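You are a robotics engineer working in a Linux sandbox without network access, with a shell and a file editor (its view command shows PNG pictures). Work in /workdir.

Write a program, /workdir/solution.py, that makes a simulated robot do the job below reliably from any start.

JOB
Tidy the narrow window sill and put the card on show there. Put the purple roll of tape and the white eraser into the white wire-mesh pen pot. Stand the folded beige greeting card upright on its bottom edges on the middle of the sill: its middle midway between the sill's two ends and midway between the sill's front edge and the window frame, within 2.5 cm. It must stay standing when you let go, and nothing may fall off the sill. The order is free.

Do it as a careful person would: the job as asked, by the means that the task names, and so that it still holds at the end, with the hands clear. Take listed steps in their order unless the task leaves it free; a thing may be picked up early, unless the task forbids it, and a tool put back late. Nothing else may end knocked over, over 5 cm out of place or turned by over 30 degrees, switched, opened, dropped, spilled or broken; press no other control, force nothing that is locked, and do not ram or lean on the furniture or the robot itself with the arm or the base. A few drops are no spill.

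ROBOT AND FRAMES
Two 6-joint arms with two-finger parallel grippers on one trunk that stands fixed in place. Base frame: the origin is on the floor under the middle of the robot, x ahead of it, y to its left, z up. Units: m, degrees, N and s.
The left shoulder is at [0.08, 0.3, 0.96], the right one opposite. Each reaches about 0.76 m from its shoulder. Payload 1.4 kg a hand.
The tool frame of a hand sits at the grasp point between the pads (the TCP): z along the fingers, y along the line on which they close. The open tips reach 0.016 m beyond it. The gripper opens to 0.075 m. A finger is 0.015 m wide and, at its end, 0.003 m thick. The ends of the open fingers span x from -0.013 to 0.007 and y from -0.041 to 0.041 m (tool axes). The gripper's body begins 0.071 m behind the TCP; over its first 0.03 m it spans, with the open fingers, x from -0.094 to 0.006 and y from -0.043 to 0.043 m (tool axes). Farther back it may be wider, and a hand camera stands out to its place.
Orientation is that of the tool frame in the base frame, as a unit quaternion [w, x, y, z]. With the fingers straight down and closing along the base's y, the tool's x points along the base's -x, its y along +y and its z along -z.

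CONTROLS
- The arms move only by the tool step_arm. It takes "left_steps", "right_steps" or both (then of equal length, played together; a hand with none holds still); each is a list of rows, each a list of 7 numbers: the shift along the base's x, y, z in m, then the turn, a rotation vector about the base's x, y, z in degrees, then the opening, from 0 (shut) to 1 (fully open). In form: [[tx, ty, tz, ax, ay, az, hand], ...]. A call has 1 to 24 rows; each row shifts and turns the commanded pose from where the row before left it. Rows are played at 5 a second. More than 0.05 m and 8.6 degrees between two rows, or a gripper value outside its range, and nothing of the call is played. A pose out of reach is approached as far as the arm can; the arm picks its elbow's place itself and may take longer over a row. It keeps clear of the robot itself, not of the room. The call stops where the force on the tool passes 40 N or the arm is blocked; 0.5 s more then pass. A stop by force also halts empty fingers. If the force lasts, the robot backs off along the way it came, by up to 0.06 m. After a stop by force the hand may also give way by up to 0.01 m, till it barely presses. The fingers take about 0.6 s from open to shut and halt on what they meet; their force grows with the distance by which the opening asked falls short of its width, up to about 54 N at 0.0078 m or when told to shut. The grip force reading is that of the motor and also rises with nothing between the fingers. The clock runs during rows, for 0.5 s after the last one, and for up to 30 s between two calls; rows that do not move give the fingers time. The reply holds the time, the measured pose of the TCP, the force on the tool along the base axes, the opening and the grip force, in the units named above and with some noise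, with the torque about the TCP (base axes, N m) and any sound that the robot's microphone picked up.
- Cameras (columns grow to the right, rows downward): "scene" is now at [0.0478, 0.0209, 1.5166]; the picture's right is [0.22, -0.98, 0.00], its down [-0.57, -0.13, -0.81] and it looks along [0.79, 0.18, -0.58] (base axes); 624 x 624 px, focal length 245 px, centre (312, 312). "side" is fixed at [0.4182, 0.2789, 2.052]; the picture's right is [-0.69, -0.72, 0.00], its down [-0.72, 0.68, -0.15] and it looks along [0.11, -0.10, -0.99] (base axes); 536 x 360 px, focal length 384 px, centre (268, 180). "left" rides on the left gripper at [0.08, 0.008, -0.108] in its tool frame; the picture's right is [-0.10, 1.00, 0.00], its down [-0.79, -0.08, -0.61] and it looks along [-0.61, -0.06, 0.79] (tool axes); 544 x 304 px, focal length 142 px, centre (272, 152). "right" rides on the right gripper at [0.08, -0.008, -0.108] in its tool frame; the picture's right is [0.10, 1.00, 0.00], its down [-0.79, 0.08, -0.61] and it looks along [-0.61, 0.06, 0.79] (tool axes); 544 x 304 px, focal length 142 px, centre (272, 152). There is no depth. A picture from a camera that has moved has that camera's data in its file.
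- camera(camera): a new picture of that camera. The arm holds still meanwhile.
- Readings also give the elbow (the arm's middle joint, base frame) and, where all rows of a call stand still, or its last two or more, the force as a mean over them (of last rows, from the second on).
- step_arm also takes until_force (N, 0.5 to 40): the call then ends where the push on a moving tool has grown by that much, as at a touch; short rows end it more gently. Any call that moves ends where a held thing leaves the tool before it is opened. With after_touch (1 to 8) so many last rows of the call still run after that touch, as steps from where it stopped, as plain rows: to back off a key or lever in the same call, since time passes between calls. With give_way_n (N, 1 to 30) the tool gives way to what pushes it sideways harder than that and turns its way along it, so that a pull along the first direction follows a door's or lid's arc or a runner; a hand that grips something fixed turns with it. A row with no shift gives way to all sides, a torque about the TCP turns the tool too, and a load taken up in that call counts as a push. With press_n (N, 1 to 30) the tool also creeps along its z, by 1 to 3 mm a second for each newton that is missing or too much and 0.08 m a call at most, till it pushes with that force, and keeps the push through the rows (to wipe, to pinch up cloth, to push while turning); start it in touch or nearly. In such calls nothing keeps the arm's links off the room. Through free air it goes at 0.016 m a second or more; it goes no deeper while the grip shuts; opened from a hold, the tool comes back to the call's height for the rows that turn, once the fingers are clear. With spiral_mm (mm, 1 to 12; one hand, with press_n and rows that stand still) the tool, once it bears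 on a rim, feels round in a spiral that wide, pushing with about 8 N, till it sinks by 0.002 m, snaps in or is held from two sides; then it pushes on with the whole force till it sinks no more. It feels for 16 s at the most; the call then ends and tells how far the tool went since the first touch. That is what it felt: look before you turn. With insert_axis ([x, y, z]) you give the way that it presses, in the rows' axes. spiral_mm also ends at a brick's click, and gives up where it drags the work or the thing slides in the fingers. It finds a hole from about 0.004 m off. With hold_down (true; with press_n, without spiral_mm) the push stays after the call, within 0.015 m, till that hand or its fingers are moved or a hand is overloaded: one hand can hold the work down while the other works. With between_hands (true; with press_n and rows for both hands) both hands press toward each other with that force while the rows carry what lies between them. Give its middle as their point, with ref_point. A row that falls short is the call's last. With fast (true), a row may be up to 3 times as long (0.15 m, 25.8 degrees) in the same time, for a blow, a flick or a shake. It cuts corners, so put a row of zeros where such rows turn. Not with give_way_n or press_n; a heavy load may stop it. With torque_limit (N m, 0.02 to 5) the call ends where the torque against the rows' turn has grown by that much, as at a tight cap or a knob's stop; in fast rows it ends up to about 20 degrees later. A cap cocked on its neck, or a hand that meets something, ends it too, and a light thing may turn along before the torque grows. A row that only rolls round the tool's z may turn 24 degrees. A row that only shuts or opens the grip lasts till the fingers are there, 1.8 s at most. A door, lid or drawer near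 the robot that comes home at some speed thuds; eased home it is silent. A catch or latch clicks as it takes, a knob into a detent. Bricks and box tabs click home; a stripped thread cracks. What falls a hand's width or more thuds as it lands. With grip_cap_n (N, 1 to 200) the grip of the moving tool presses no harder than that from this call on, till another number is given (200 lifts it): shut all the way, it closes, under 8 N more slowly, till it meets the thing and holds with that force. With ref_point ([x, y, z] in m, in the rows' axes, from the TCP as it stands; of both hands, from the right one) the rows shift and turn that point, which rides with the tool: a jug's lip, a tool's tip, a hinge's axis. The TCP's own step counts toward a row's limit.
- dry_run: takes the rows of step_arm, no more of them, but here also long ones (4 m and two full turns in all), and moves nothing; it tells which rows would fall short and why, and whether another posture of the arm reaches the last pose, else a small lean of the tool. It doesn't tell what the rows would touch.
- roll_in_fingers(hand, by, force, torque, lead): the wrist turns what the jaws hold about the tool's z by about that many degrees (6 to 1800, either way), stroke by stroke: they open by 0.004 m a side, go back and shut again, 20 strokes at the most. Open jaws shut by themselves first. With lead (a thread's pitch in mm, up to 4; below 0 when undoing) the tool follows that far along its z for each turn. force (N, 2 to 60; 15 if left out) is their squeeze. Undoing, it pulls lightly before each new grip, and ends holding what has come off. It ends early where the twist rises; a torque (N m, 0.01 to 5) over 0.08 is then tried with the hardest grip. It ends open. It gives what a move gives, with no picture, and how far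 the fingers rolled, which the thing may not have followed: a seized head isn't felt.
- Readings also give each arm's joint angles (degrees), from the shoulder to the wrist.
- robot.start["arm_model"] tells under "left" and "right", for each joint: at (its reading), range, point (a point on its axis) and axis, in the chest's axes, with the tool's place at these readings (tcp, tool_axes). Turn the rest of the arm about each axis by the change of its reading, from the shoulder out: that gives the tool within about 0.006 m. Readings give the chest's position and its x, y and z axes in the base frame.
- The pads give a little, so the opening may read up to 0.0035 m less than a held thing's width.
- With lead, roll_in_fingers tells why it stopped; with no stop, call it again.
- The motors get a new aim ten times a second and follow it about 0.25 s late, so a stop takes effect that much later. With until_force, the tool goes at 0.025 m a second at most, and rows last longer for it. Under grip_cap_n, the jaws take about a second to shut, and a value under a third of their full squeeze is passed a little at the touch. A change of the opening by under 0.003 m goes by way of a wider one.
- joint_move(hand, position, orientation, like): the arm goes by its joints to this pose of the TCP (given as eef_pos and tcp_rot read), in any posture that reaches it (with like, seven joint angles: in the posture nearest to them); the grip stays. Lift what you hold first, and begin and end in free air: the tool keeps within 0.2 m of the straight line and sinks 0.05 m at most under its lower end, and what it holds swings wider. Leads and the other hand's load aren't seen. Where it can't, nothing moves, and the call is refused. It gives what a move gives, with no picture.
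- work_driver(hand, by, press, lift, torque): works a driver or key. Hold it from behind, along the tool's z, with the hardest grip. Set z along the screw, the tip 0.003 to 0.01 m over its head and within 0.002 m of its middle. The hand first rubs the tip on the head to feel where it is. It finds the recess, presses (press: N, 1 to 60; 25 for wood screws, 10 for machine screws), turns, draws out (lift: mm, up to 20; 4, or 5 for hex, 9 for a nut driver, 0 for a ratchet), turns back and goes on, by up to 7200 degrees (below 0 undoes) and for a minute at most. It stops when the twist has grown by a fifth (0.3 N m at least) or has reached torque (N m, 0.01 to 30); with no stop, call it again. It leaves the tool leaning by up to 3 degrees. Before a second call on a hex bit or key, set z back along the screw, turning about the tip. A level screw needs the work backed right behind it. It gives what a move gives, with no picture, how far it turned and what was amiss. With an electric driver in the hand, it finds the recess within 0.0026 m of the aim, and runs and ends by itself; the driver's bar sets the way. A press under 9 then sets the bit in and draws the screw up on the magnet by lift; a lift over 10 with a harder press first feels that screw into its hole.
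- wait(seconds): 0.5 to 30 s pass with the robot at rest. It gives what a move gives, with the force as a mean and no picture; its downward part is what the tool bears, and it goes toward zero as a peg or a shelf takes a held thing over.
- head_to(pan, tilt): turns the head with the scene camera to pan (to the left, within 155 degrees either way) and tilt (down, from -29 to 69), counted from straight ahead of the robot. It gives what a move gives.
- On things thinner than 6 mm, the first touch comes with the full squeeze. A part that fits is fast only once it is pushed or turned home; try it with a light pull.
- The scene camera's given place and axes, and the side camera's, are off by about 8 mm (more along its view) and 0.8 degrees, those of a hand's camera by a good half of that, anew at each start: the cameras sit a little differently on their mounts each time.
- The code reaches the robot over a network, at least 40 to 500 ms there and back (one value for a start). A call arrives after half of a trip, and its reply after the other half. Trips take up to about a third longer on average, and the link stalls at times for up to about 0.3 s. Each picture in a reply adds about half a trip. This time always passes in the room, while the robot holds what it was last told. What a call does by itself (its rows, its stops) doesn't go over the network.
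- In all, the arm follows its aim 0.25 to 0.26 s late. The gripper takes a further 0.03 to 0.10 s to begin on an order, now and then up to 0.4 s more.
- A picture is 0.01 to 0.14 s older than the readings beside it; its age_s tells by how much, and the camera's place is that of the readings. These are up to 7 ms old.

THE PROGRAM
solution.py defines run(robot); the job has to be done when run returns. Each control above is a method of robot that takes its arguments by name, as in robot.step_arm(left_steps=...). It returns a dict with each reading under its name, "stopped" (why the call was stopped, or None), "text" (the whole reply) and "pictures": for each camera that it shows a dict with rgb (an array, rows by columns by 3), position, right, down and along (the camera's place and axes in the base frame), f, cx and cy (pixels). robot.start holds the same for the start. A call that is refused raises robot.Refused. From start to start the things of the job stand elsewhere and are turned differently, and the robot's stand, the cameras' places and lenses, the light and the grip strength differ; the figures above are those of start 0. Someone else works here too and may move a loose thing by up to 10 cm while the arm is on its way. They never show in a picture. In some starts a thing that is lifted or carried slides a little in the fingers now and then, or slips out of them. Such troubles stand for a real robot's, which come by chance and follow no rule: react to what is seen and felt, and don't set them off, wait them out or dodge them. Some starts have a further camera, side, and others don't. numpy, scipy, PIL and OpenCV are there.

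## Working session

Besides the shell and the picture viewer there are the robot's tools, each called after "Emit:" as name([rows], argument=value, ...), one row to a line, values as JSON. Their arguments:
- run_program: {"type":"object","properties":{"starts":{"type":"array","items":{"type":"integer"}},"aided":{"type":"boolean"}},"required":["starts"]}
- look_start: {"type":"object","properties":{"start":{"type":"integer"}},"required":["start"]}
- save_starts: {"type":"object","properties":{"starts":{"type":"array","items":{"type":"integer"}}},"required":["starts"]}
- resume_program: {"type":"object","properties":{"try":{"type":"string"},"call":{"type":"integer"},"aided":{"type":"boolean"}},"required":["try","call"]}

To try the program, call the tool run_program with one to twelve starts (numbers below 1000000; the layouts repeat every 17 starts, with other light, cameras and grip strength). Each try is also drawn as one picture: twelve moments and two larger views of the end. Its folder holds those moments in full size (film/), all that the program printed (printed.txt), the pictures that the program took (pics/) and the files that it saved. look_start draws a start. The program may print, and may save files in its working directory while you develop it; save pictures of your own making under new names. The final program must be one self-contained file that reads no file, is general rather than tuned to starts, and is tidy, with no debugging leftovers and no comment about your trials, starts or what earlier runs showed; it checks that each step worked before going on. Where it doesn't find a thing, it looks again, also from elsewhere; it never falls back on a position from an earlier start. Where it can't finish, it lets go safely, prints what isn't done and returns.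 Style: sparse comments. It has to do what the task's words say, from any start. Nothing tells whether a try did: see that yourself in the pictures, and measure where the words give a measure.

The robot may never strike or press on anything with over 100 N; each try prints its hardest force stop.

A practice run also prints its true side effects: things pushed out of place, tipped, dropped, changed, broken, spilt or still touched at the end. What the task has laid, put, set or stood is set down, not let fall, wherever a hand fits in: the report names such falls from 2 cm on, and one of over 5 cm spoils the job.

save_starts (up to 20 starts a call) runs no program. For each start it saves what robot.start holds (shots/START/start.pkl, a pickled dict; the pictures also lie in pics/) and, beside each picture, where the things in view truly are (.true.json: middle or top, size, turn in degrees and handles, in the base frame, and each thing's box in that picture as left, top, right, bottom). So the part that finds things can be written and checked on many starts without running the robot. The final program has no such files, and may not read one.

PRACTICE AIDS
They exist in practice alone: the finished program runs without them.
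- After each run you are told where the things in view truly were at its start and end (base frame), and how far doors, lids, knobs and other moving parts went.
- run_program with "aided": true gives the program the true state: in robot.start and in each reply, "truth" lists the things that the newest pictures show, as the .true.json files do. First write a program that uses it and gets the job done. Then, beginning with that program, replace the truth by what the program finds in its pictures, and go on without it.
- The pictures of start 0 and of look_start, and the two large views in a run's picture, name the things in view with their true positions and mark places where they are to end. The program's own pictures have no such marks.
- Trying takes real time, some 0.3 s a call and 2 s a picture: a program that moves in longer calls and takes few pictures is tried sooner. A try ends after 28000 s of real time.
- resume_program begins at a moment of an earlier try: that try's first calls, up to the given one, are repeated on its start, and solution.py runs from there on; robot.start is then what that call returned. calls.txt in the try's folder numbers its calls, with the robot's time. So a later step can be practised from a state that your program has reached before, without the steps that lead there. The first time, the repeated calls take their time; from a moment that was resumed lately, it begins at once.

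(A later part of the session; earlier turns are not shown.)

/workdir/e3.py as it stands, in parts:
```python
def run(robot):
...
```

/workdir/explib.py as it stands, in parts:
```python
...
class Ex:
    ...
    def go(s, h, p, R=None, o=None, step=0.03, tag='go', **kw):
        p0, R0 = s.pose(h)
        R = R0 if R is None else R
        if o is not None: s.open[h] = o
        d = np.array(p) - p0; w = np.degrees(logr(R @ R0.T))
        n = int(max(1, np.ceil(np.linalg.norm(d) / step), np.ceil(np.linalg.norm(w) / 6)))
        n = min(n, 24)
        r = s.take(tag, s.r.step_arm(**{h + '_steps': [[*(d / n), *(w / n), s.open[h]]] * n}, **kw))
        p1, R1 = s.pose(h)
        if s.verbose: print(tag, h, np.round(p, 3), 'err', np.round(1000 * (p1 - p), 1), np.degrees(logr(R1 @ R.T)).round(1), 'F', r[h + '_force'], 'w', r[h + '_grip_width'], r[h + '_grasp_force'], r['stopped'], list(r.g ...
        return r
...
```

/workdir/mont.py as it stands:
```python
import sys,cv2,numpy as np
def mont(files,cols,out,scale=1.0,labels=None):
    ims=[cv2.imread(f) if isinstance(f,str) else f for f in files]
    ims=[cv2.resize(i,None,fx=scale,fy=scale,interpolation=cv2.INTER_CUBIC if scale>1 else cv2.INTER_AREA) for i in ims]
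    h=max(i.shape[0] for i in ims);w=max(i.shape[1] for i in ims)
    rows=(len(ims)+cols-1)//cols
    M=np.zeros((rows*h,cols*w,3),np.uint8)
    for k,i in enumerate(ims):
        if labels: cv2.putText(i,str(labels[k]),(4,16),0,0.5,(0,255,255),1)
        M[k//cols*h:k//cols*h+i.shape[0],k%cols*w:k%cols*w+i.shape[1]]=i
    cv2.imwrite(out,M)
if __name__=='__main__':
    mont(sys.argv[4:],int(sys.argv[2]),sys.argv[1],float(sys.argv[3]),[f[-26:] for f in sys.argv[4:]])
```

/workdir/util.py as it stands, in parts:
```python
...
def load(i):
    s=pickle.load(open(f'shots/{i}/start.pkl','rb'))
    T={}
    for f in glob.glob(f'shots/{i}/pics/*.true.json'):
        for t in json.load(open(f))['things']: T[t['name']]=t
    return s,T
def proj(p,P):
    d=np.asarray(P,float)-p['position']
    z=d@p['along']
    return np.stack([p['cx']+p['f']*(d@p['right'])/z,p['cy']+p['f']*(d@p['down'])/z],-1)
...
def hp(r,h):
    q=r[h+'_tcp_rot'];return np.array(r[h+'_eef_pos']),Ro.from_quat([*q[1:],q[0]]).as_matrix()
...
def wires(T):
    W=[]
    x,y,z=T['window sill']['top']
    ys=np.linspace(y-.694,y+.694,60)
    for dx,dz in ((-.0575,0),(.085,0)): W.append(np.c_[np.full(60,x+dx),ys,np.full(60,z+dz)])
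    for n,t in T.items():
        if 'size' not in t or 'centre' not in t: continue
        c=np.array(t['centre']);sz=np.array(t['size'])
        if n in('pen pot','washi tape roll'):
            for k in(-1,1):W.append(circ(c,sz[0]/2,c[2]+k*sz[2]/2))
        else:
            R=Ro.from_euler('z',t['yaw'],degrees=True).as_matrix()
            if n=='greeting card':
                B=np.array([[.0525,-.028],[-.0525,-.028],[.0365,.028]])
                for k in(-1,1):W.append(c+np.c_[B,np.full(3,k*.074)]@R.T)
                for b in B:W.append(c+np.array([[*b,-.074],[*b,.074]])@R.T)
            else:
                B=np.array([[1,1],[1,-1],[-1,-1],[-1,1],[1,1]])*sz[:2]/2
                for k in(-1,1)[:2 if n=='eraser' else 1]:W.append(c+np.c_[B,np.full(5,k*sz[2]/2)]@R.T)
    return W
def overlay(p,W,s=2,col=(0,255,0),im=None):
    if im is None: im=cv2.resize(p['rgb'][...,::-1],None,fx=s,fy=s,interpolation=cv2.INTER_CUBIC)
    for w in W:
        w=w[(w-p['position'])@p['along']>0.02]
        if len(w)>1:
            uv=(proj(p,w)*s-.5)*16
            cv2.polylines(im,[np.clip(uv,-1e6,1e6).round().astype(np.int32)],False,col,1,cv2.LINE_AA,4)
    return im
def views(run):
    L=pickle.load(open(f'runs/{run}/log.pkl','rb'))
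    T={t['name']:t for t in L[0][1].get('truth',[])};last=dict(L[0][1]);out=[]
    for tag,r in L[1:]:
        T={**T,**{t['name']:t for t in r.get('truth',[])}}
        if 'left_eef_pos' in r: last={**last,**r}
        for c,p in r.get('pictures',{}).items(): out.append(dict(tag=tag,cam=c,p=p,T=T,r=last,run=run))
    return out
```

View /workdir/v/a.png

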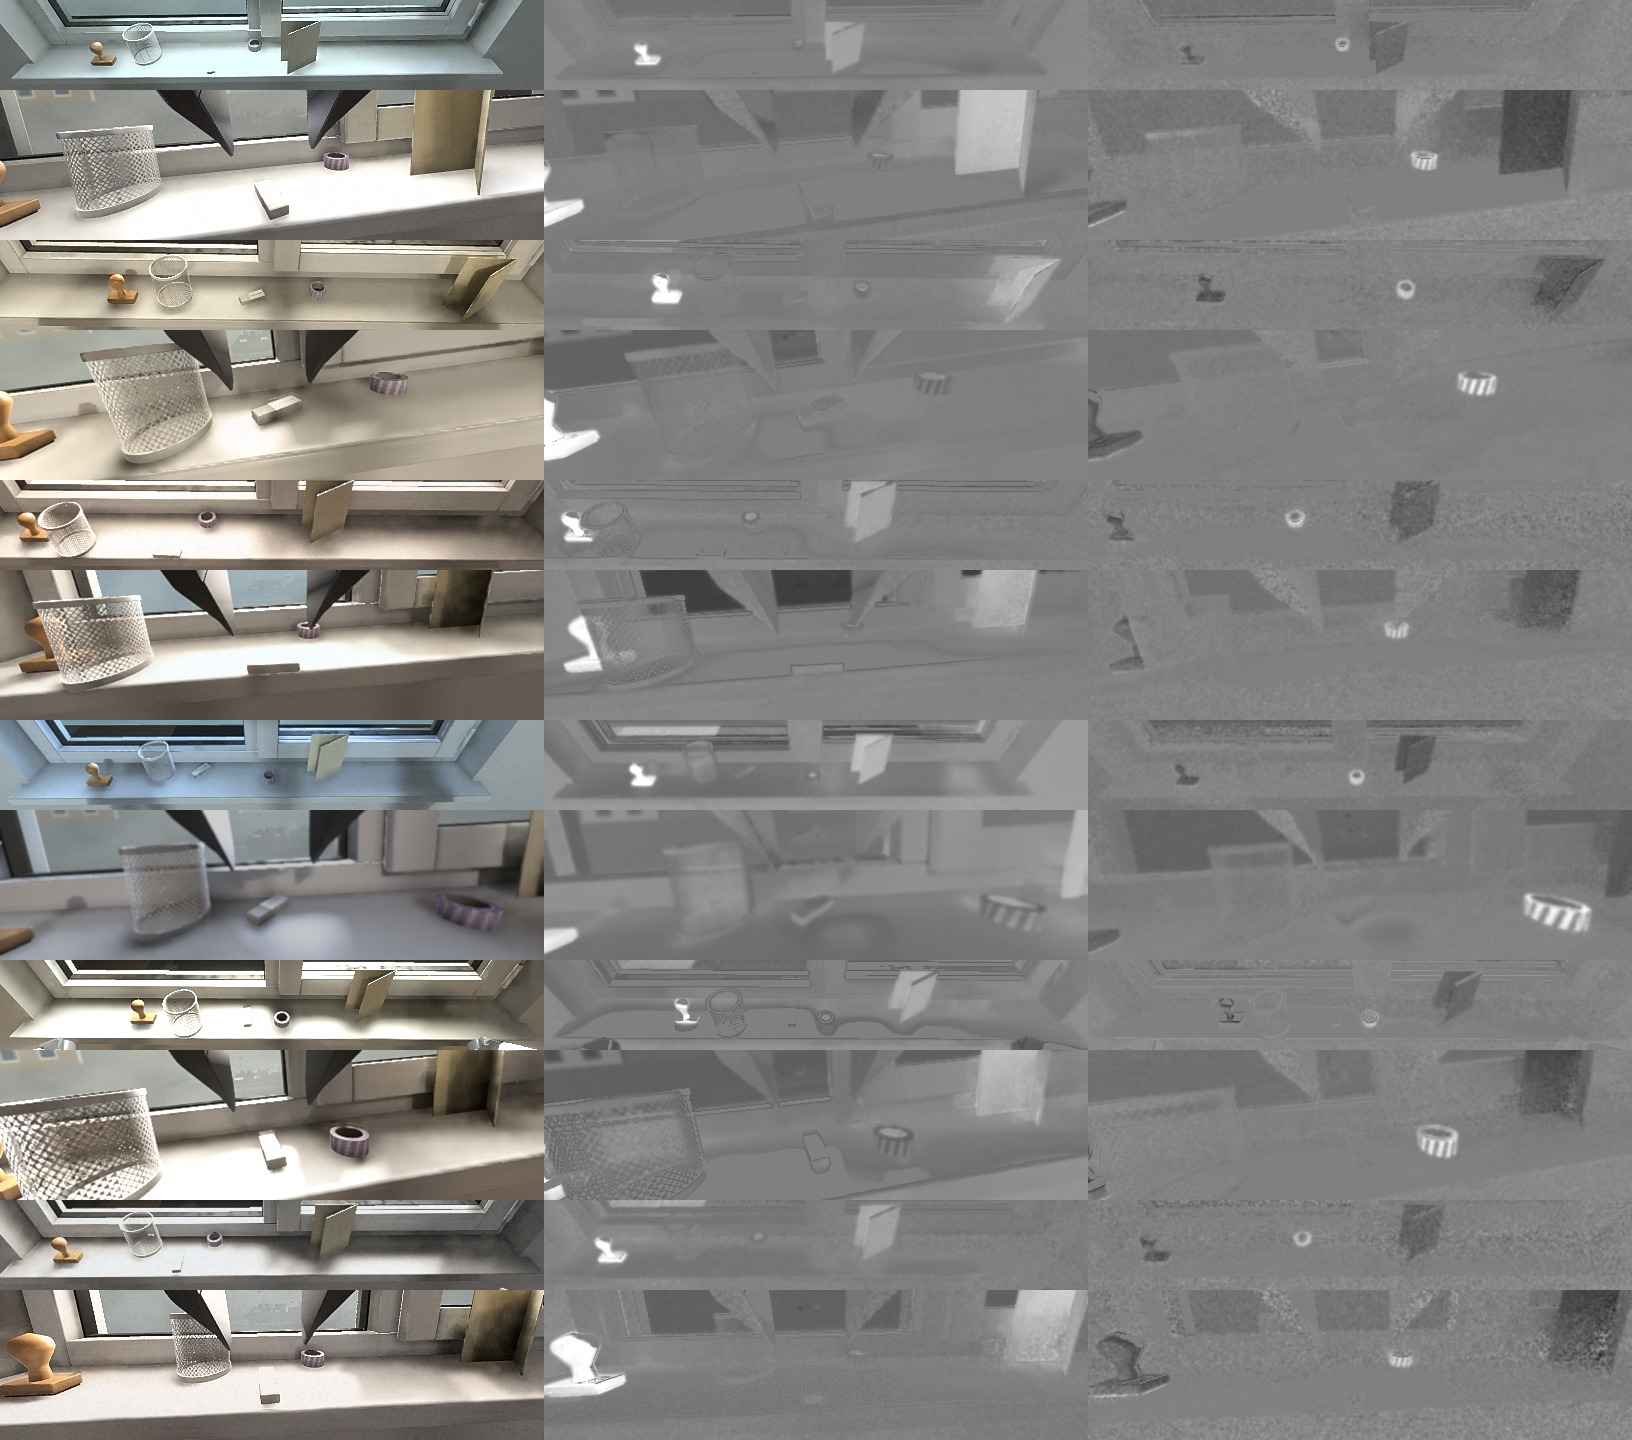

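```bash
cd /workdir; mkdir -p src; cat > src/a_geo.py <<'E'
"""Puts the tape roll and the eraser into the pen pot and stands the card on the middle of the sill.

Every picture is located against the window's edges, which also corrects the arms' readings.
Places are kept in the sill's frame: axes as the base's, origin on the middle of the sill's top.
"""
import cv2
import numpy as np
from scipy.spatial.transform import Rotation

UP = np.array([0.0, 0.0, 1.0])


def turn(vector):
    return Rotation.from_rotvec(vector).as_matrix()


def turn_of(R):
    return Rotation.from_matrix(R).as_rotvec()


def aim(heading, tilt):
    """Tool axes with the fingers tilted from straight down toward a heading (degrees)."""
    angles = np.stack(np.broadcast_arrays(heading, 180.0 - np.asarray(tilt)), -1)
    return Rotation.from_euler('ZY', angles, degrees=True).as_matrix()


def unit(v):
    return v / (np.linalg.norm(v, axis=-1, keepdims=True) + 1e-12)


def grid(*axes):
    return np.stack(np.meshgrid(*axes, indexing='ij'), -1).reshape(-1, len(axes)).astype(float)


def steps(reach, step):
    n = int(reach / step + 1e-6)
    return np.arange(-n, n + 1) * step


def arc(radius, z, start=0, end=360, n=16):
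    a = np.radians(np.linspace(start, end, n + 1))
    return np.c_[radius * np.cos(a), radius * np.sin(a), np.full(n + 1, z)]


def chop(points, n=1):
    """Cuts each leg of a polyline into n strokes (start, end)."""
    P = np.asarray(points, float)
    Q = np.concatenate([np.linspace(a, b, n + 1)[:-1] for a, b in zip(P, P[1:])] + [P[-1:]])
    return np.stack([Q[:-1], Q[1:]], 1)


def climb(score, x, step, halvings=5):
    """Pattern search for the nearest peak of a score that takes a batch of rows."""
    x, step = np.array(x, float), np.array(step, float)
    moves = grid(*[[0, -1, 1] if s else [0] for s in step])
    for _ in range(40):
        s = score(x + moves * step)
        i = s.argmax()
        x = x + moves[i] * step
        if i == 0:
            step, halvings = step / 2, halvings - 1
            if not halvings:
                break
    return x, s[i]


E
cat > src/b_view.py <<'E'
# ---------------------------------------------------------------- pictures

SILL_FRONT, SILL_HALF, FRAME_X = -0.0575, 0.694, 0.085
# Long edges of the window: axis (1 y, 2 z), x, z or y, from, to, brighter side (0 either).
WINDOW_EDGES = np.array([
    [1, -.0556, -.0058, -.68, .68, 1],
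    [1, .0878, .0463, .04, .60, 1],
    [1, .1140, .0479, .05, .59, -1],
    [1, .1387, .0496, .05, .59, 1],
    [1, .0669, .0355, -.64, -.02, 1],
    [1, .0684, .0952, -.56, -.09, 1],
    [1, .0978, .0990, -.55, -.09, -1],
    [2, .0795, .6627, .02, .60, 1],
    [2, .0820, .6163, .06, .60, 1],
    [2, .1071, .6141, .07, .60, -1],
    [2, .1297, .6118, .07, .60, 1],
    [2, .1332, .0333, .07, .60, -1],
    [2, .1141, .0265, .07, .60, 1],
    [2, .0681, -.0768, .12, .60, 1],
    [2, .0999, -.5696, .12, .60, 1],
    [2, .1206, -.5649, .12, .60, -1],
    [2, .0765, -.0080, .05, .60, 0],
])
# Outline of one fully open finger as its own hand camera sees it (tool axes).
FINGER_OUTLINE = np.array([[-.035, .0385, -.022], [-.003, .0371, .012], [.004, .0392, .0186],
                           [.005, .0413, .0181], [.007, .0425, -.002], [.007, .0541, -.035]])


def sample(image, uv):
    m = uv.reshape(-1, 2).astype(np.float32)
    n = len(m)
    m = np.concatenate([m, np.zeros((512 - n % 512, 2), np.float32)]).reshape(-1, 512, 2)
    out = cv2.remap(image, m, None, cv2.INTER_LINEAR, borderMode=cv2.BORDER_CONSTANT)
    return out.reshape((-1,) + image.shape[2:])[:n].reshape(uv.shape[:-1] + image.shape[2:])


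def slopes(image, sigma):
    b = cv2.GaussianBlur(image, (0, 0), sigma)
    return np.dstack([cv2.Sobel(b, -1, 1, 0), cv2.Sobel(b, -1, 0, 1)]) / 8


class View:
    """A picture with its camera's place p and axes R (columns right, down, along)."""

    def __init__(self, picture):
        self.rgb, self.f = picture['rgb'], picture['f']
        self.centre = np.array([picture['cx'], picture['cy']]) - 0.5
        self.p = np.array(picture['position'], float)
        self.R = turn(turn_of(np.c_[picture['right'], picture['down'], picture['along']]))
        self.light = np.log(self.rgb.astype(np.float32).mean(2) + 25)
        self.slope = slopes(self.light, 0.7)
        self.free = np.ones(self.light.shape, np.float32)

    def pixel(self, P):
        d = ((P - self.p).reshape(-1, 3) @ self.R).reshape(np.shape(P))
        return np.clip(self.centre + self.f * d[..., :2] / np.maximum(d[..., 2:], 1e-4), -9999, 9999)

    def ray(self, uv):
        return unit(np.concatenate([(uv - self.centre) / self.f, np.ones(uv.shape[:-1] + (1,))], -1) @ self.R.T)

    def trace(self, strokes):
        """Middle, right-hand normal and length of strokes in the picture."""
        uv = self.pixel(strokes)
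        t = uv[..., 1, :] - uv[..., 0, :]
        length = np.hypot(t[..., 0], t[..., 1]) + 1e-6
        return uv[..., 0, :] + t / 2, t[..., ::-1] * [-1, 1] / length[..., None], length

    def hide(self, P, margin=2):
        """Takes the hull of these points out of the search."""
        P = P[(P - self.p) @ self.R[:, 2] > 0.01]
        if len(P) > 2:
            hull = cv2.convexHull(self.pixel(P).round().astype(np.int32))
            cv2.fillConvexPoly(self.free, hull, 0)
            cv2.polylines(self.free, [hull], True, 0, 2 * margin)

    def mount(self):
        """Finds the camera's shift on its mount from the open fingers; the view is in tool axes."""
        strokes = np.r_[chop(FINGER_OUTLINE, 6), chop((FINGER_OUTLINE * [1, -1, 1])[::-1], 6)]

        def score(shifts):
            uv, n, length = self.trace(strokes - shifts[:, None, None])
            w = np.sqrt(length)
            return (np.tanh(-(sample(self.slope, uv) * n).sum(-1) / 0.25) * w).sum(1) / w.sum(1)

        shifts = grid(steps(.014, .0015), steps(.014, .0015), steps(.021, .003)) @ self.R.T
        return climb(score, shifts[score(shifts).argmax()], [.001] * 3)

    def square_up(self, span):
        """Turns the camera by up to span degrees till the picture's lines run along y and z."""
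        grey = np.clip((self.light - 3.2) * 105, 0, 255).astype(np.uint8)
        lines = cv2.createLineSegmentDetector(0, 1.0, 0.6, 0.8).detect(cv2.GaussianBlur(grey, (0, 0), 0.7))[0]
        if lines is None:
            return
        lines = lines.reshape(-1, 2, 2)
        length = np.linalg.norm(lines[:, 0] - lines[:, 1], axis=1)
        keep = (length > 16) & (sample(self.free, lines.mean(1)) > 0.5)
        lines, length = lines[keep], length[keep]
        normals = unit(np.cross(self.ray(lines[:, 0]), self.ray(lines[:, 1])))
        sigma, span = 0.002 + 0.25 / length, np.radians(span)
        turns = grid(*[steps(span, span / 6)] * 3)
        miss = np.abs(turn(turns)[:, 1:] @ normals.T).min(1)
        votes = (length * np.exp(-0.5 * (miss / (sigma + span / 6)) ** 2)).sum(1)
        D = turn(turns[(votes * np.exp(-0.08 * (turns ** 2).sum(1) / span ** 2)).argmax()])
        for slack in (3, 3, 2, 2, 1, 1, 1):
            m = normals @ D.T
            axes = np.eye(3)[1 + np.abs(m[:, 1:]).argmin(1)]
            r, J = (m * axes).sum(1), np.cross(m, axes)
            w = 1 / sigma ** 2 / (1 + (r / (slack * sigma)) ** 2) ** 2
            prior = 4 / span ** 2
            D = turn(-np.linalg.solve(J.T * w @ J + prior * np.eye(3), J.T * w @ r + prior * turn_of(D))) @ D
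        self.R = D @ self.R

    def window_edges(self, gap):
        for k, (axis, x, other, low, high, _) in enumerate(WINDOW_EDGES):
            t = np.linspace(low, high, 700)
            P = grid([x], t, [other]) if axis == 1 else grid([x], [other], t)
            uv = self.pixel(P)
            keep = ((P - self.p) @ self.R[:, 2] > 0.03) & (sample(self.free, uv) > 0.99)
            keep &= (uv > 3).all(1) & (uv < np.array(self.free.shape[::-1]) - 4).all(1)
            if keep.sum() > 3:
                P, uv = P[keep], uv[keep]
                i = np.unique(np.linalg.norm(uv - uv[0], axis=1) // gap, return_index=True)[1]
                if len(i) > 3:
                    yield k, P[i], unit(uv[-1] - uv[0])[::-1] * [-1, 1]

    def slide(self, span, step):
        """Shifts the camera by up to span to where the window's edges fit best."""
        offsets = [steps(s, step) for s in span]
        votes = [np.zeros((len(offsets[0]), len(offsets[i]))) for i in (2, 1)]
        for k, P, n in self.window_edges(8):
            axis, side = int(WINDOW_EDGES[k, 0]), WINDOW_EDGES[k, 5]
            if side:
                d = grid(*[[0] if i == axis else offsets[i] for i in range(3)])
                g = sample(self.slope, self.pixel(P - d[:, None])) @ n
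                votes[axis - 1] += np.tanh(side * g / 0.08).sum(1).reshape(votes[axis - 1].shape) / (len(P) + 8)
        shifts = grid(*offsets)
        total = (votes[0][:, None, :] + votes[1][:, :, None]).ravel() - 0.5 * ((shifts / span) ** 2).sum(1)
        self.p = self.p + shifts[total.argmax()]

    def edge_misses(self, reach):
        """For each window edge: how far off it is seen, weights, and derivatives by the camera's pose."""
        along = steps(reach, 0.5)
        for k, P, n in self.window_edges(5):
            side, uv, j = WINDOW_EDGES[k, 5], self.pixel(P), np.arange(len(P))
            g = sample(self.slope, uv[:, None] + along[:, None] * n) @ n
            g = cv2.blur(g * side if side else np.abs(g), (1, 3))
            i = np.clip((g * np.exp(-0.5 * (along / reach) ** 2)).argmax(1), 1, len(along) - 2)
            a, b, c = g[j, i - 1], g[j, i], g[j, i + 1]
            peak = (b >= a) & (b >= c) & (b > 0.008)
            miss = np.where(peak, along[i] + 0.25 * (a - c) / np.minimum(a - 2 * b + c, -1e-6), 0)
            weight = peak * np.tanh(b / 0.04) ** 2 * (25 if side else 8) / (len(P) + 10)
            J = np.stack([(self.pixel(P + 1e-4 * e) - uv) @ n for e in np.eye(3)], 1) / 1e-4
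            yield k, miss, weight, np.c_[-J, np.cross(J, P - self.p)]

    def locate(self, span, turn_span):
        """Fits the camera's pose to the window; returns the fit's covariance and its support."""
        self.square_up(turn_span)
        self.slide(np.array(span, float), max(0.002, max(span) / 45))
        p0, R0 = self.p, self.R
        H = prior = np.diag([0.012 ** -2] * 3 + [0.005 ** -2] * 3)
        support = 0
        for reach, slack in ((3, 1.5), (2.5, 1), (2, 0.7), (2, 0.7)):
            rows = list(self.edge_misses(reach))
            if not rows:
                break
            miss, weight, J = (np.concatenate([row[i] for row in rows]) for i in (1, 2, 3))
            x, drift = np.zeros(6), np.r_[self.p - p0, turn_of(self.R @ R0.T)]
            for _ in range(3):
                w = weight / (1 + ((miss - J @ x) / slack) ** 2) ** 2
                H = J.T * w @ J + prior
                x = np.linalg.solve(H, J.T * w @ miss - prior @ drift)
            self.p, self.R, support = self.p + x[:3], turn(x[3:]) @ self.R, w.sum() / 25
        return np.linalg.inv(H), support

    def prepare(self):
        """Colour against the white of the sill, and sharp edges other than the window's own."""
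        r, g, b = cv2.split(np.log(cv2.GaussianBlur(self.rgb.astype(np.float32), (0, 0), 0.8) + 20))
        chroma = np.dstack([r - b, (r + b) / 2 - g])
        top = self.rgb.max(2).astype(np.float32)
        ys = steps(0.6, 0.01)
        uv = self.pixel(np.r_[grid(np.arange(-.05, .08, .02), ys, [0]), grid([FRAME_X], ys, [.015, .03])])
        usable = (np.abs(sample(top, uv) - 140) < 100) & (sample(self.free, uv) > 0.5)
        white = np.median(sample(chroma, uv)[usable] if usable.sum() > 10 else chroma.reshape(-1, 2), 0)
        self.chroma = (chroma - white) * np.clip((254 - top[..., None]) / 20, 0, 1)
        band = np.zeros(top.shape, np.uint8)
        for x, z in ((SILL_FRONT, -.004), (SILL_FRONT + .003, 0), (FRAME_X, 0)):
            P = grid([x], ys, [z])
            line = self.pixel(P[(P - self.p) @ self.R[:, 2] > 0.02]).round().astype(np.int32)
            cv2.polylines(band, [line], False, 1, 3)
        uv = grid(*map(np.arange, top.shape))[:, ::-1].reshape(top.shape + (2,))
        across = unit((np.cross(self.ray(uv), [0, 1, 0]) @ self.R)[..., :2]).astype(np.float32)
        soft = slopes(self.light, 3.5)
        self.sharp = []
        for sigma, gain in ((0.7, 1.0), (1.4, 1.7)):
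            g = (slopes(self.light, sigma) - soft) * gain
            self.sharp.append(g - band[..., None] * (g * across).sum(-1, keepdims=True) * across)


E
cat > src/c_things.py <<'E'
# ---------------------------------------------------------------- things

class Thing:
    """A shape, with poses (x, y, yaw) on the sill or (x, y, yaw, z, roll, pitch) anywhere.

    Strokes of side 1 run anticlockwise round something darker; of side 0, they are any edge.
    """
    yaws, softness, colour_weight = [0.0], 0.04, 0.0

    def frames(self, poses, eye=None):
        poses = np.atleast_2d(poses)
        full = np.zeros((len(poses), 6))
        full[:, :poses.shape[1]] = poses
        if len(self.yaws) == 1 and eye is not None:
            full[:, 2] = np.arctan2(full[:, 1] - eye[1], full[:, 0] - eye[0])
        return Rotation.from_euler('ZXY', full[:, [2, 4, 5]]).as_matrix(), full[:, [0, 1, 3]]

    def place(self, points, pose):
        R, t = self.frames(pose)
        return points @ R[0].T + t[0]

    def shown(self, eyes):
        return np.ones((len(eyes), len(self.side))), self.side

    def colour(self, view, R, t):
        uv = view.pixel(self.spots @ R.transpose(0, 2, 1) + t[:, None])
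        seen = sample(view.free, uv)
        return (self.tint(sample(view.chroma, uv)) * seen).sum(1) / (seen.sum(1) + 0.15 * len(self.spots))

    def score(self, view, poses, coarse=False):
        R, t = self.frames(poses, view.p)
        strokes = self.strokes.reshape(-1, 3) @ R.transpose(0, 2, 1) + t[:, None]
        uv, n, length = view.trace(strokes.reshape(len(R), -1, 2, 3))
        weight, side = self.shown(((view.p - t)[:, None] @ R)[:, 0])
        g = sample(view.sharp[coarse], uv)
        across = g[..., 0] * n[..., 0] + g[..., 1] * n[..., 1]
        along = np.abs(g[..., 0] * n[..., 1] - g[..., 1] * n[..., 0])
        fit = np.where(side > 0, across, 0.6 * np.abs(across)) - 0.5 * along
        fit = fit / (np.abs(fit) + self.softness)
        weight = weight * np.minimum(length, 15)
        seen = weight * sample(view.free, uv)
        edges = (np.maximum(fit, fit / 2) * seen).sum(1) / (0.7 * seen.sum(1) + 0.3 * weight.sum(1) + 1e-6)
        return edges + (self.colour_weight * self.colour(view, R, t) if self.colour_weight else 0)

    def promising(self, view, places):
        R, t = self.frames(places, view.p)
        match = self.colour(view, R, t)
        return match > max(0.15, 0.5 * match.max())

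    def find(self, view, low=-SILL_HALF, high=SILL_HALF):
        """The best pose on the sill between two y, and its score."""
        places = grid(np.arange(SILL_FRONT + 0.004, FRAME_X - 0.008, 0.004),
                      np.arange(max(low, 0.04 - SILL_HALF), min(high, SILL_HALF - 0.04), 0.004), [0])
        places = places[self.promising(view, places)]
        if not len(places):
            return None, 0.0
        poses = (places[:, None] + np.outer(self.yaws, [0, 0, 1])).reshape(-1, 3)
        scores = np.concatenate([self.score(view, poses[i:i + 3000], True) for i in range(0, len(poses), 3000)])
        found = []
        for _ in range(6):
            pose = poses[scores.argmax()]
            scores[np.linalg.norm((poses - pose) * [1, 1, 0.03], axis=1) < 0.012] = -9
            step = [.002, .002, .06 * (len(self.yaws) > 1)]
            pose = climb(lambda X: self.score(view, X, True), pose, step, 2)[0]
            found.append(climb(lambda X: self.score(view, X), pose, np.array(step) / 2, 3))
        return max(found, key=lambda f: f[1])


def wall(radius, height):
    """Outline of the near wall of a cylinder that is seen along +x."""
    near = arc(radius, 0, 98, 262, 8)
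    return np.r_[chop(near), chop([near[-1], near[-1] + height * UP], 3),
                 chop(near[::-1] + height * UP), chop([near[0] + height * UP, near[0]], 3)]


def sides(*groups):
    return (np.concatenate([g for g, _ in groups]),
            np.concatenate([np.full(len(g), side) for g, side in groups]))


class Tape(Thing):
    name, radius, height, colour_weight, softness = 'tape roll', 0.021, 0.02, 0.5, 0.08
    strokes, side = sides((wall(radius, height), 1), (chop(arc(.0148, height, n=12)), 1),
                          (chop(arc(radius, height, -80, 80, 6)), 0))
    spots = np.r_[arc(radius, .006, 120, 240, 9), arc(radius, .014, 115, 245, 9), arc(.018, height, n=8)]
    hull = np.r_[arc(radius, 0), arc(radius, height)]

    def tint(self, c):
        return np.tanh(c[..., 1] / 0.06)


class Stamp(Thing):
    name, radius, height, colour_weight, softness = 'stamp', 0.035, 0.078, 1.0, 0.2
    strokes, side = sides((wall(.012, .07), 0))
    spots = np.r_[grid([-.012, .012], [-.026, -.012, .012, .026], [.008]), grid([0], [0], [.03, .05, .07])]
    hull = np.r_[grid([-.018, .018], [-.034, .034], [0, .02]), arc(.017, .06, n=8), arc(.012, .08, n=8)]

    def frames(self, poses, eye=None):
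        return super().frames(poses)

    def tint(self, c):
        return np.clip((c[..., 0] - 0.35) / 0.25, 0, 1)


class Pot(Thing):
    name, radius, height, softness = 'pen pot', 0.04, 0.098, 0.03
    strokes, side = sides((chop(arc(radius, height, -100, 100, 12)), 0), (chop(arc(.037, height, n=20)), 0),
                          (chop(arc(radius, .092, 100, 260, 10)), 0), (chop(arc(radius, 0, 95, 265, 12)), 1),
                          (chop(arc(radius, .007, n=20)), 0),
                          (chop([[-.004, -.0385, .01], [-.004, -.0385, .09]], 8), 0),
                          (chop([[-.004, .0385, .09], [-.004, .0385, .01]], 8), 0))
    hull = np.r_[arc(radius, 0), arc(radius, height)]

    def promising(self, view, places):
        return (places[:, 0] < FRAME_X - 0.03) & (sample(view.free, view.pixel(places + 0.05 * UP)) > 0)


class Eraser(Thing):
    name, yaws, softness = 'eraser', np.radians(np.arange(-90, 90, 10)), 0.04

    def __init__(self, width=0.022, height=0.012):
        self.size = np.array([0.062, width, height])
        corners = np.array([[1, 1, 0], [-1, 1, 0], [-1, -1, 0], [1, -1, 0]]) * self.size / 2
        self.hull = np.r_[corners, corners + height * UP]
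        strokes, face, kind = [], [], []
        for k in range(4):
            a, b, h, n = corners[k], corners[(k + 1) % 4], height * UP, 3 if k % 2 else 6
            for j, part in enumerate((chop([a, b], n), chop([b + h, a + h], n), chop([b, b + h]))):
                strokes.append(part)
                face += [k] * len(part)
                kind += [j] * len(part)
        self.strokes, self.face, self.kind = np.concatenate(strokes), np.array(face), np.array(kind)

    def shown(self, eyes):
        x, y = eyes[:, 0], eyes[:, 1]
        facing = np.c_[y, -x, -y, x] > self.size[[1, 0, 1, 0]] / 2
        own, beside = facing[:, self.face], facing[:, (self.face + 1) % 4]
        weight = np.choose(self.kind, [own, np.where(own, 1, 0.7), own != beside])
        return weight, own

    def promising(self, view, places):
        busy = np.linalg.norm(view.sharp[1], axis=2) * view.free
        busy = cv2.dilate(cv2.GaussianBlur(busy, (0, 0), 1), np.ones((5, 5), np.uint8))
        spots = np.r_[arc(.012, .006, n=6), arc(.03, .006, n=12)]
        level = sample(busy, view.pixel(places[:, None] + spots)).max(1)
        return (level > 0.01) & (sample(view.free, view.pixel(places + .006 * UP)) > 0)


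class Card(Thing):
    """At yaw 0 the rear panel runs along y and the fold is on the right."""
    name, yaws, height, colour_weight = 'card', np.radians(np.arange(-180, 180, 8)), 0.148, 0.6
    rear, fold, front = np.array([[.028, .0525, 0], [.028, -.0525, 0], [-.028, .0365, 0]])
    hull = np.r_[[rear, fold, front], [rear, fold, front] + height * UP]
    strokes, side = sides((chop([fold, rear, rear + height * UP, fold + height * UP], 7), 0),
                          (chop([fold, front, front + height * UP, fold + height * UP, fold], 7), 0))
    spots = np.r_[grid([0], [.12, .5, .88], [.02, .07, .13]) @ [UP, rear - fold, UP],
                  grid([0], [.12, .5, .88], [.02, .07, .13]) @ [UP, front - fold, UP]] + fold

    def tint(self, c):
        return np.clip(np.minimum(c[..., 0] / 0.15, (0.75 - c[..., 0]) / 0.15), 0, 1) * np.clip(-c[..., 1] / 0.02, 0, 1)

    def shown(self, eyes):
        middles, seen = self.strokes.mean(1), True
        for edge in (self.rear, self.front):
            along = unit(edge - self.fold)
            normal = np.cross(along, UP)
            a, b = (middles - self.fold) @ normal, ((eyes - self.fold) @ normal)[:, None]
            hit = middles + (a / (a - b + 1e-9))[..., None] * (eyes[:, None] - middles) - self.fold
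            seen = seen & ~((a * b < 0) & (np.abs(a) > 1e-4) & (np.abs(hit @ along - .0525) < .0525)
                            & (hit[..., 2] < self.height))
        return seen, self.side

    def promising(self, view, places):
        return super().promising(view, places) & (np.round(places[:, :2] / 0.004).sum(1) % 2 == 0)


TAPE, STAMP, POT, ERASER, CARD = Tape(), Stamp(), Pot(), Eraser(), Card()


E
cat > mk.sh <<'E'
cat src/*.py > sol.py
E
sh mk.sh
cat > tperc.py <<'E'
from util import *
import sol,time,os
from sol import *
NAMES={'tape roll':'washi tape roll','stamp':'rubber stamp','pen pot':'pen pot','eraser':'eraser','card':'greeting card'}
def truth(v,th):
    t=v['T'].get(NAMES[th.name])
    if t is None:return None
    o=np.array(v['T']['window sill']['top'])
    return np.r_[(np.array(t['centre'])-o)[:2],np.radians(t['yaw']-90) if th is CARD else np.radians(t['yaw']) if th is ERASER else 0]
def hide_hand(V,t,R,w):
    for s in(1,-1):
        F=np.array([[.007,0,.018],[-.005,0,.016],[.007,.004,.016],[.007,.027,-.062],[.007,0,-.07],[-.06,0,-.04],[-.06,.02,-.07]])
        V.hide(((F+[0,w/2,0])*[1,s,1])@R.T+t)
    V.hide(grid([-.1,.009],[-.046,.046],[-.062,-.1])@R.T+t)
    V.hide(grid([-.07,-.012],[-.032,.032],[-.1,-.2])@R.T+t)
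_m={}
def located(v):
    V=View(v['p']);o=np.array(v['T']['window sill']['top']);V.p=V.p-o
    if v['cam'] in('left','right'):
        h=v['cam']
        if (v['run'],h) not in _m:
            s=pickle.load(open(f"runs/{v['run']}/log.pkl",'rb'))[0][1]
            t,R=hp(s,h);M=View(s['pictures'][h]);M.p=(M.p-t)@R;M.R=R.T@M.R;_m[v['run'],h]=M.mount()[0]
        t,R=hp(v['r'],h);t=t-o
        V.p=V.p+R@_m[v['run'],h];hide_hand(V,t,R,v['r'][h+'_grip_width'])
        V.p0,V.R0=V.p,V.R
        V.C,V.q=V.locate([.02]*3,9)
    else:
        V.p0,V.R0=V.p,V.R
        V.C,V.q=V.locate([.12,.2,.06],3)
    return V
def allviews(*pre):
    return [v for run in sorted(os.listdir('runs')) if run.startswith(pre) for v in views(run)]
def draw(V,found,s=2):
    p=dict(rgb=V.rgb,position=V.p,right=V.R[:,0],down=V.R[:,1],along=V.R[:,2],f=V.f,cx=V.centre[0]+.5,cy=V.centre[1]+.5)
    W=[]
    for th,x in found:
        R,t=th.frames(x,V.p);w,_=th.shown(((V.p-t)[:,None]@R)[:,0]);W+=list((th.strokes@R[0].T+t[0])[w[0]>0])
    return overlay(p,W,s)
if __name__=='__main__':
    R={};tt={}
    for v in allviews(*sys.argv[1:]):
        V=located(v);V.prepare()
        for th in(STAMP,CARD,TAPE,POT,ERASER):
            g=truth(v,th)
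            if g is None:continue
            want=v['cam']=='scene' or v['tag']=='survey' and th is not STAMP or th.name.split()[-1 if th is POT else 0]==v['tag']
            if want:
                t=time.time();x,s=th.find(V) if v['cam']=='scene' else th.find(V,g[1]-.13,g[1]+.13);tt[th.name]=max(tt.get(th.name,0),time.time()-t)
                e=np.full(3,99.) if x is None else (x-g)*[1000,1000,57.3]
                e[2]=(e[2]+90)%180-90 if th is ERASER else (e[2]+180)%360-180
                R.setdefault((th.name,v['tag']),[]).append((v['run'][9:],e,s))
            if v['cam']=='scene' and th is not TAPE and x is not None: g=x
            if th is not TAPE or 1: V.hide(th.place(th.hull,g)) if (th is not STAMP or v['cam']=='scene') and not (th is POT and 0) else None
    for k,r in sorted(R.items()):
        E=np.array([a[1] for a in r]);ok=np.linalg.norm(E[:,:2],axis=1)<15
        print(k,'mean',E[ok].mean(0).round(1),'sd',E[ok].std(0).round(1),'score',np.percentile([a[2] for a in r],[0,10,50]).round(2),'bad',[(a[0],a[1].round().tolist(),round(float(a[2]),2)) for a,o in zip(r,ok) if not o or abs(a[1][2])>10])
    print(tt)
E
time python3 tperc.py 004
```

```text
('card', 'card') mean [nan nan nan] sd [nan nan nan] score [1.   1.01 1.03] bad [('0', [11.0, -11.0, -1.0], 1.03), ('10', [50.0, 1.0, -177.0], 1.07), ('11', [53.0, 11.0, -178.0], 1.07), ('12', [53.0, 12.0, -178.0], 1.05), ('14', [141.0, -113.0, -139.0], 1.01), ('14', [118.0, -143.0, 7.0], 1.07), ('15', [52.0, 11.0, -178.0], 1.03), ('2', [54.0, -33.0, 16.0], 1.03), ('2', [50.0, -32.0, 14.0], 1.02), ('3', [71.0, -40.0, -146.0], 1.01), ('4', [52.0, -27.0, 16.0], 1.04), ('4', [38.0, -20.0, 14.0], 1.0), ('5', [63.0, -2.0, -179.0], 1.01), ('6', [49.0, 12.0, -177.0], 1.11), ('8', [51.0, 8.0, -179.0], 1.08)]
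('card', 'scene') mean [-2.6  1.3 -0.4] sd [4.6 1.6 0.5] score [0.87 0.9  0.94] bad []
('card', 'survey') mean [10.  -8.5  3.1] sd [0. 0. 0.] score [0.38 0.87 0.97] bad [('0', [13.0, -13.0, 3.0], 0.99), ('10', [52.0, -1.0, 178.0], 0.87), ('11', [55.0, 1.0, -180.0], 1.0), ('12', [56.0, 3.0, -177.0], 0.98), ('14', [101.0, 0.0, 169.0], 0.38), ('15', [11.0, -11.0, 2.0], 1.01), ('2', [63.0, -21.0, 177.0], 0.88), ('3', [52.0, 2.0, 180.0], 0.95), ('4', [54.0, 3.0, -180.0], 0.95), ('6', [39.0, 28.0, -175.0], 0.98), ('8', [54.0, 3.0, 179.0], 0.96)]
('eraser', 'eraser') mean [-5.1  0.8  0.4] sd [1.7 2.4 0.8] score [0.32 0.41 0.52] bad []
('eraser', 'scene') mean [-1.9  0.7 -1.3] sd [1.6 1.6 2.6] score [0.26 0.28 0.51] bad [('11', [-9.0, 299.0, 73.0], 0.26), ('15', [-7.0, -841.0, 4.0], 0.28)]
('eraser', 'survey') mean [-2.6  1.8  0.3] sd [1.6 1.8 2.2] score [0.27 0.34 0.52] bad []
('pen pot', 'pot') mean [-5.7  0.3  0. ] sd [5.6 2.6 0. ] score [0.29 0.34 0.37] bad []
('pen pot', 'scene') mean [-1.2  0.6  0. ] sd [2.5 1.9 0. ] score [0.33 0.34 0.43] bad []
('pen pot', 'survey') mean [-4.9 -0.3  0. ] sd [4.6 2.7 0. ] score [0.23 0.24 0.4 ] bad [('12', [-39.0, 69.0, 0.0], 0.23), ('6', [-52.0, 65.0, 0.0], 0.23)]
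('stamp', 'scene') mean [-1.2  0.8  0. ] sd [3.5 2.2 0. ] score [0.28 0.38 0.57] bad []
('tape roll', 'scene') mean [-2.6  1.   0. ] sd [1.3 0.9 0. ] score [0.58 0.64 0.74] bad []
('tape roll', 'survey') mean [-4.5  3.6  0. ] sd [2.  1.6 0. ] score [0.49 0.55 0.74] bad []
('tape roll', 'tape') mean [-6.8  2.5  0. ] sd [2.2 2.1 0. ] score [0.43 0.56 0.73] bad [('14', [-10.0, 12.0, 0.0], 0.43)]
{'stamp': 0.03778886795043945, 'card': 0.5049123764038086, 'tape roll': 0.07149338722229004, 'pen pot': 0.20572900772094727, 'eraser': 1.6849350929260254}/workdir/tperc.py:57: RuntimeWarning: Mean of empty slice.
  print(k,'mean',E[ok].mean(0).round(1),'sd',E[ok].std(0).round(1),'score',np.percentile([a[2] for a in r],[0,10,50]).round(2),'bad',[(a[0],a[1].round().tolist(),round(float(a[2]),2)) for a,o in zip(r,ok) if not o or abs(a[1][2])>10])
numpy/_core/_methods.py:136: RuntimeWarning: invalid value encountered in divide
  ret = um.true_divide(
numpy/_core/_methods.py:222: RuntimeWarning: Degrees of freedom <= 0 for slice
  ret = _var(a, axis=axis, dtype=dtype, out=out, ddof=ddof,
numpy/_core/_methods.py:180: RuntimeWarning: invalid value encountered in divide
  arrmean = um.true_divide(arrmean, div, out=arrmean,
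numpy/_core/_methods.py:211: RuntimeWarning: invalid value encountered in divide
  ret = um.true_divide(

real	0m50.421s
user	1m32.304s
sys	0m1.079s
```

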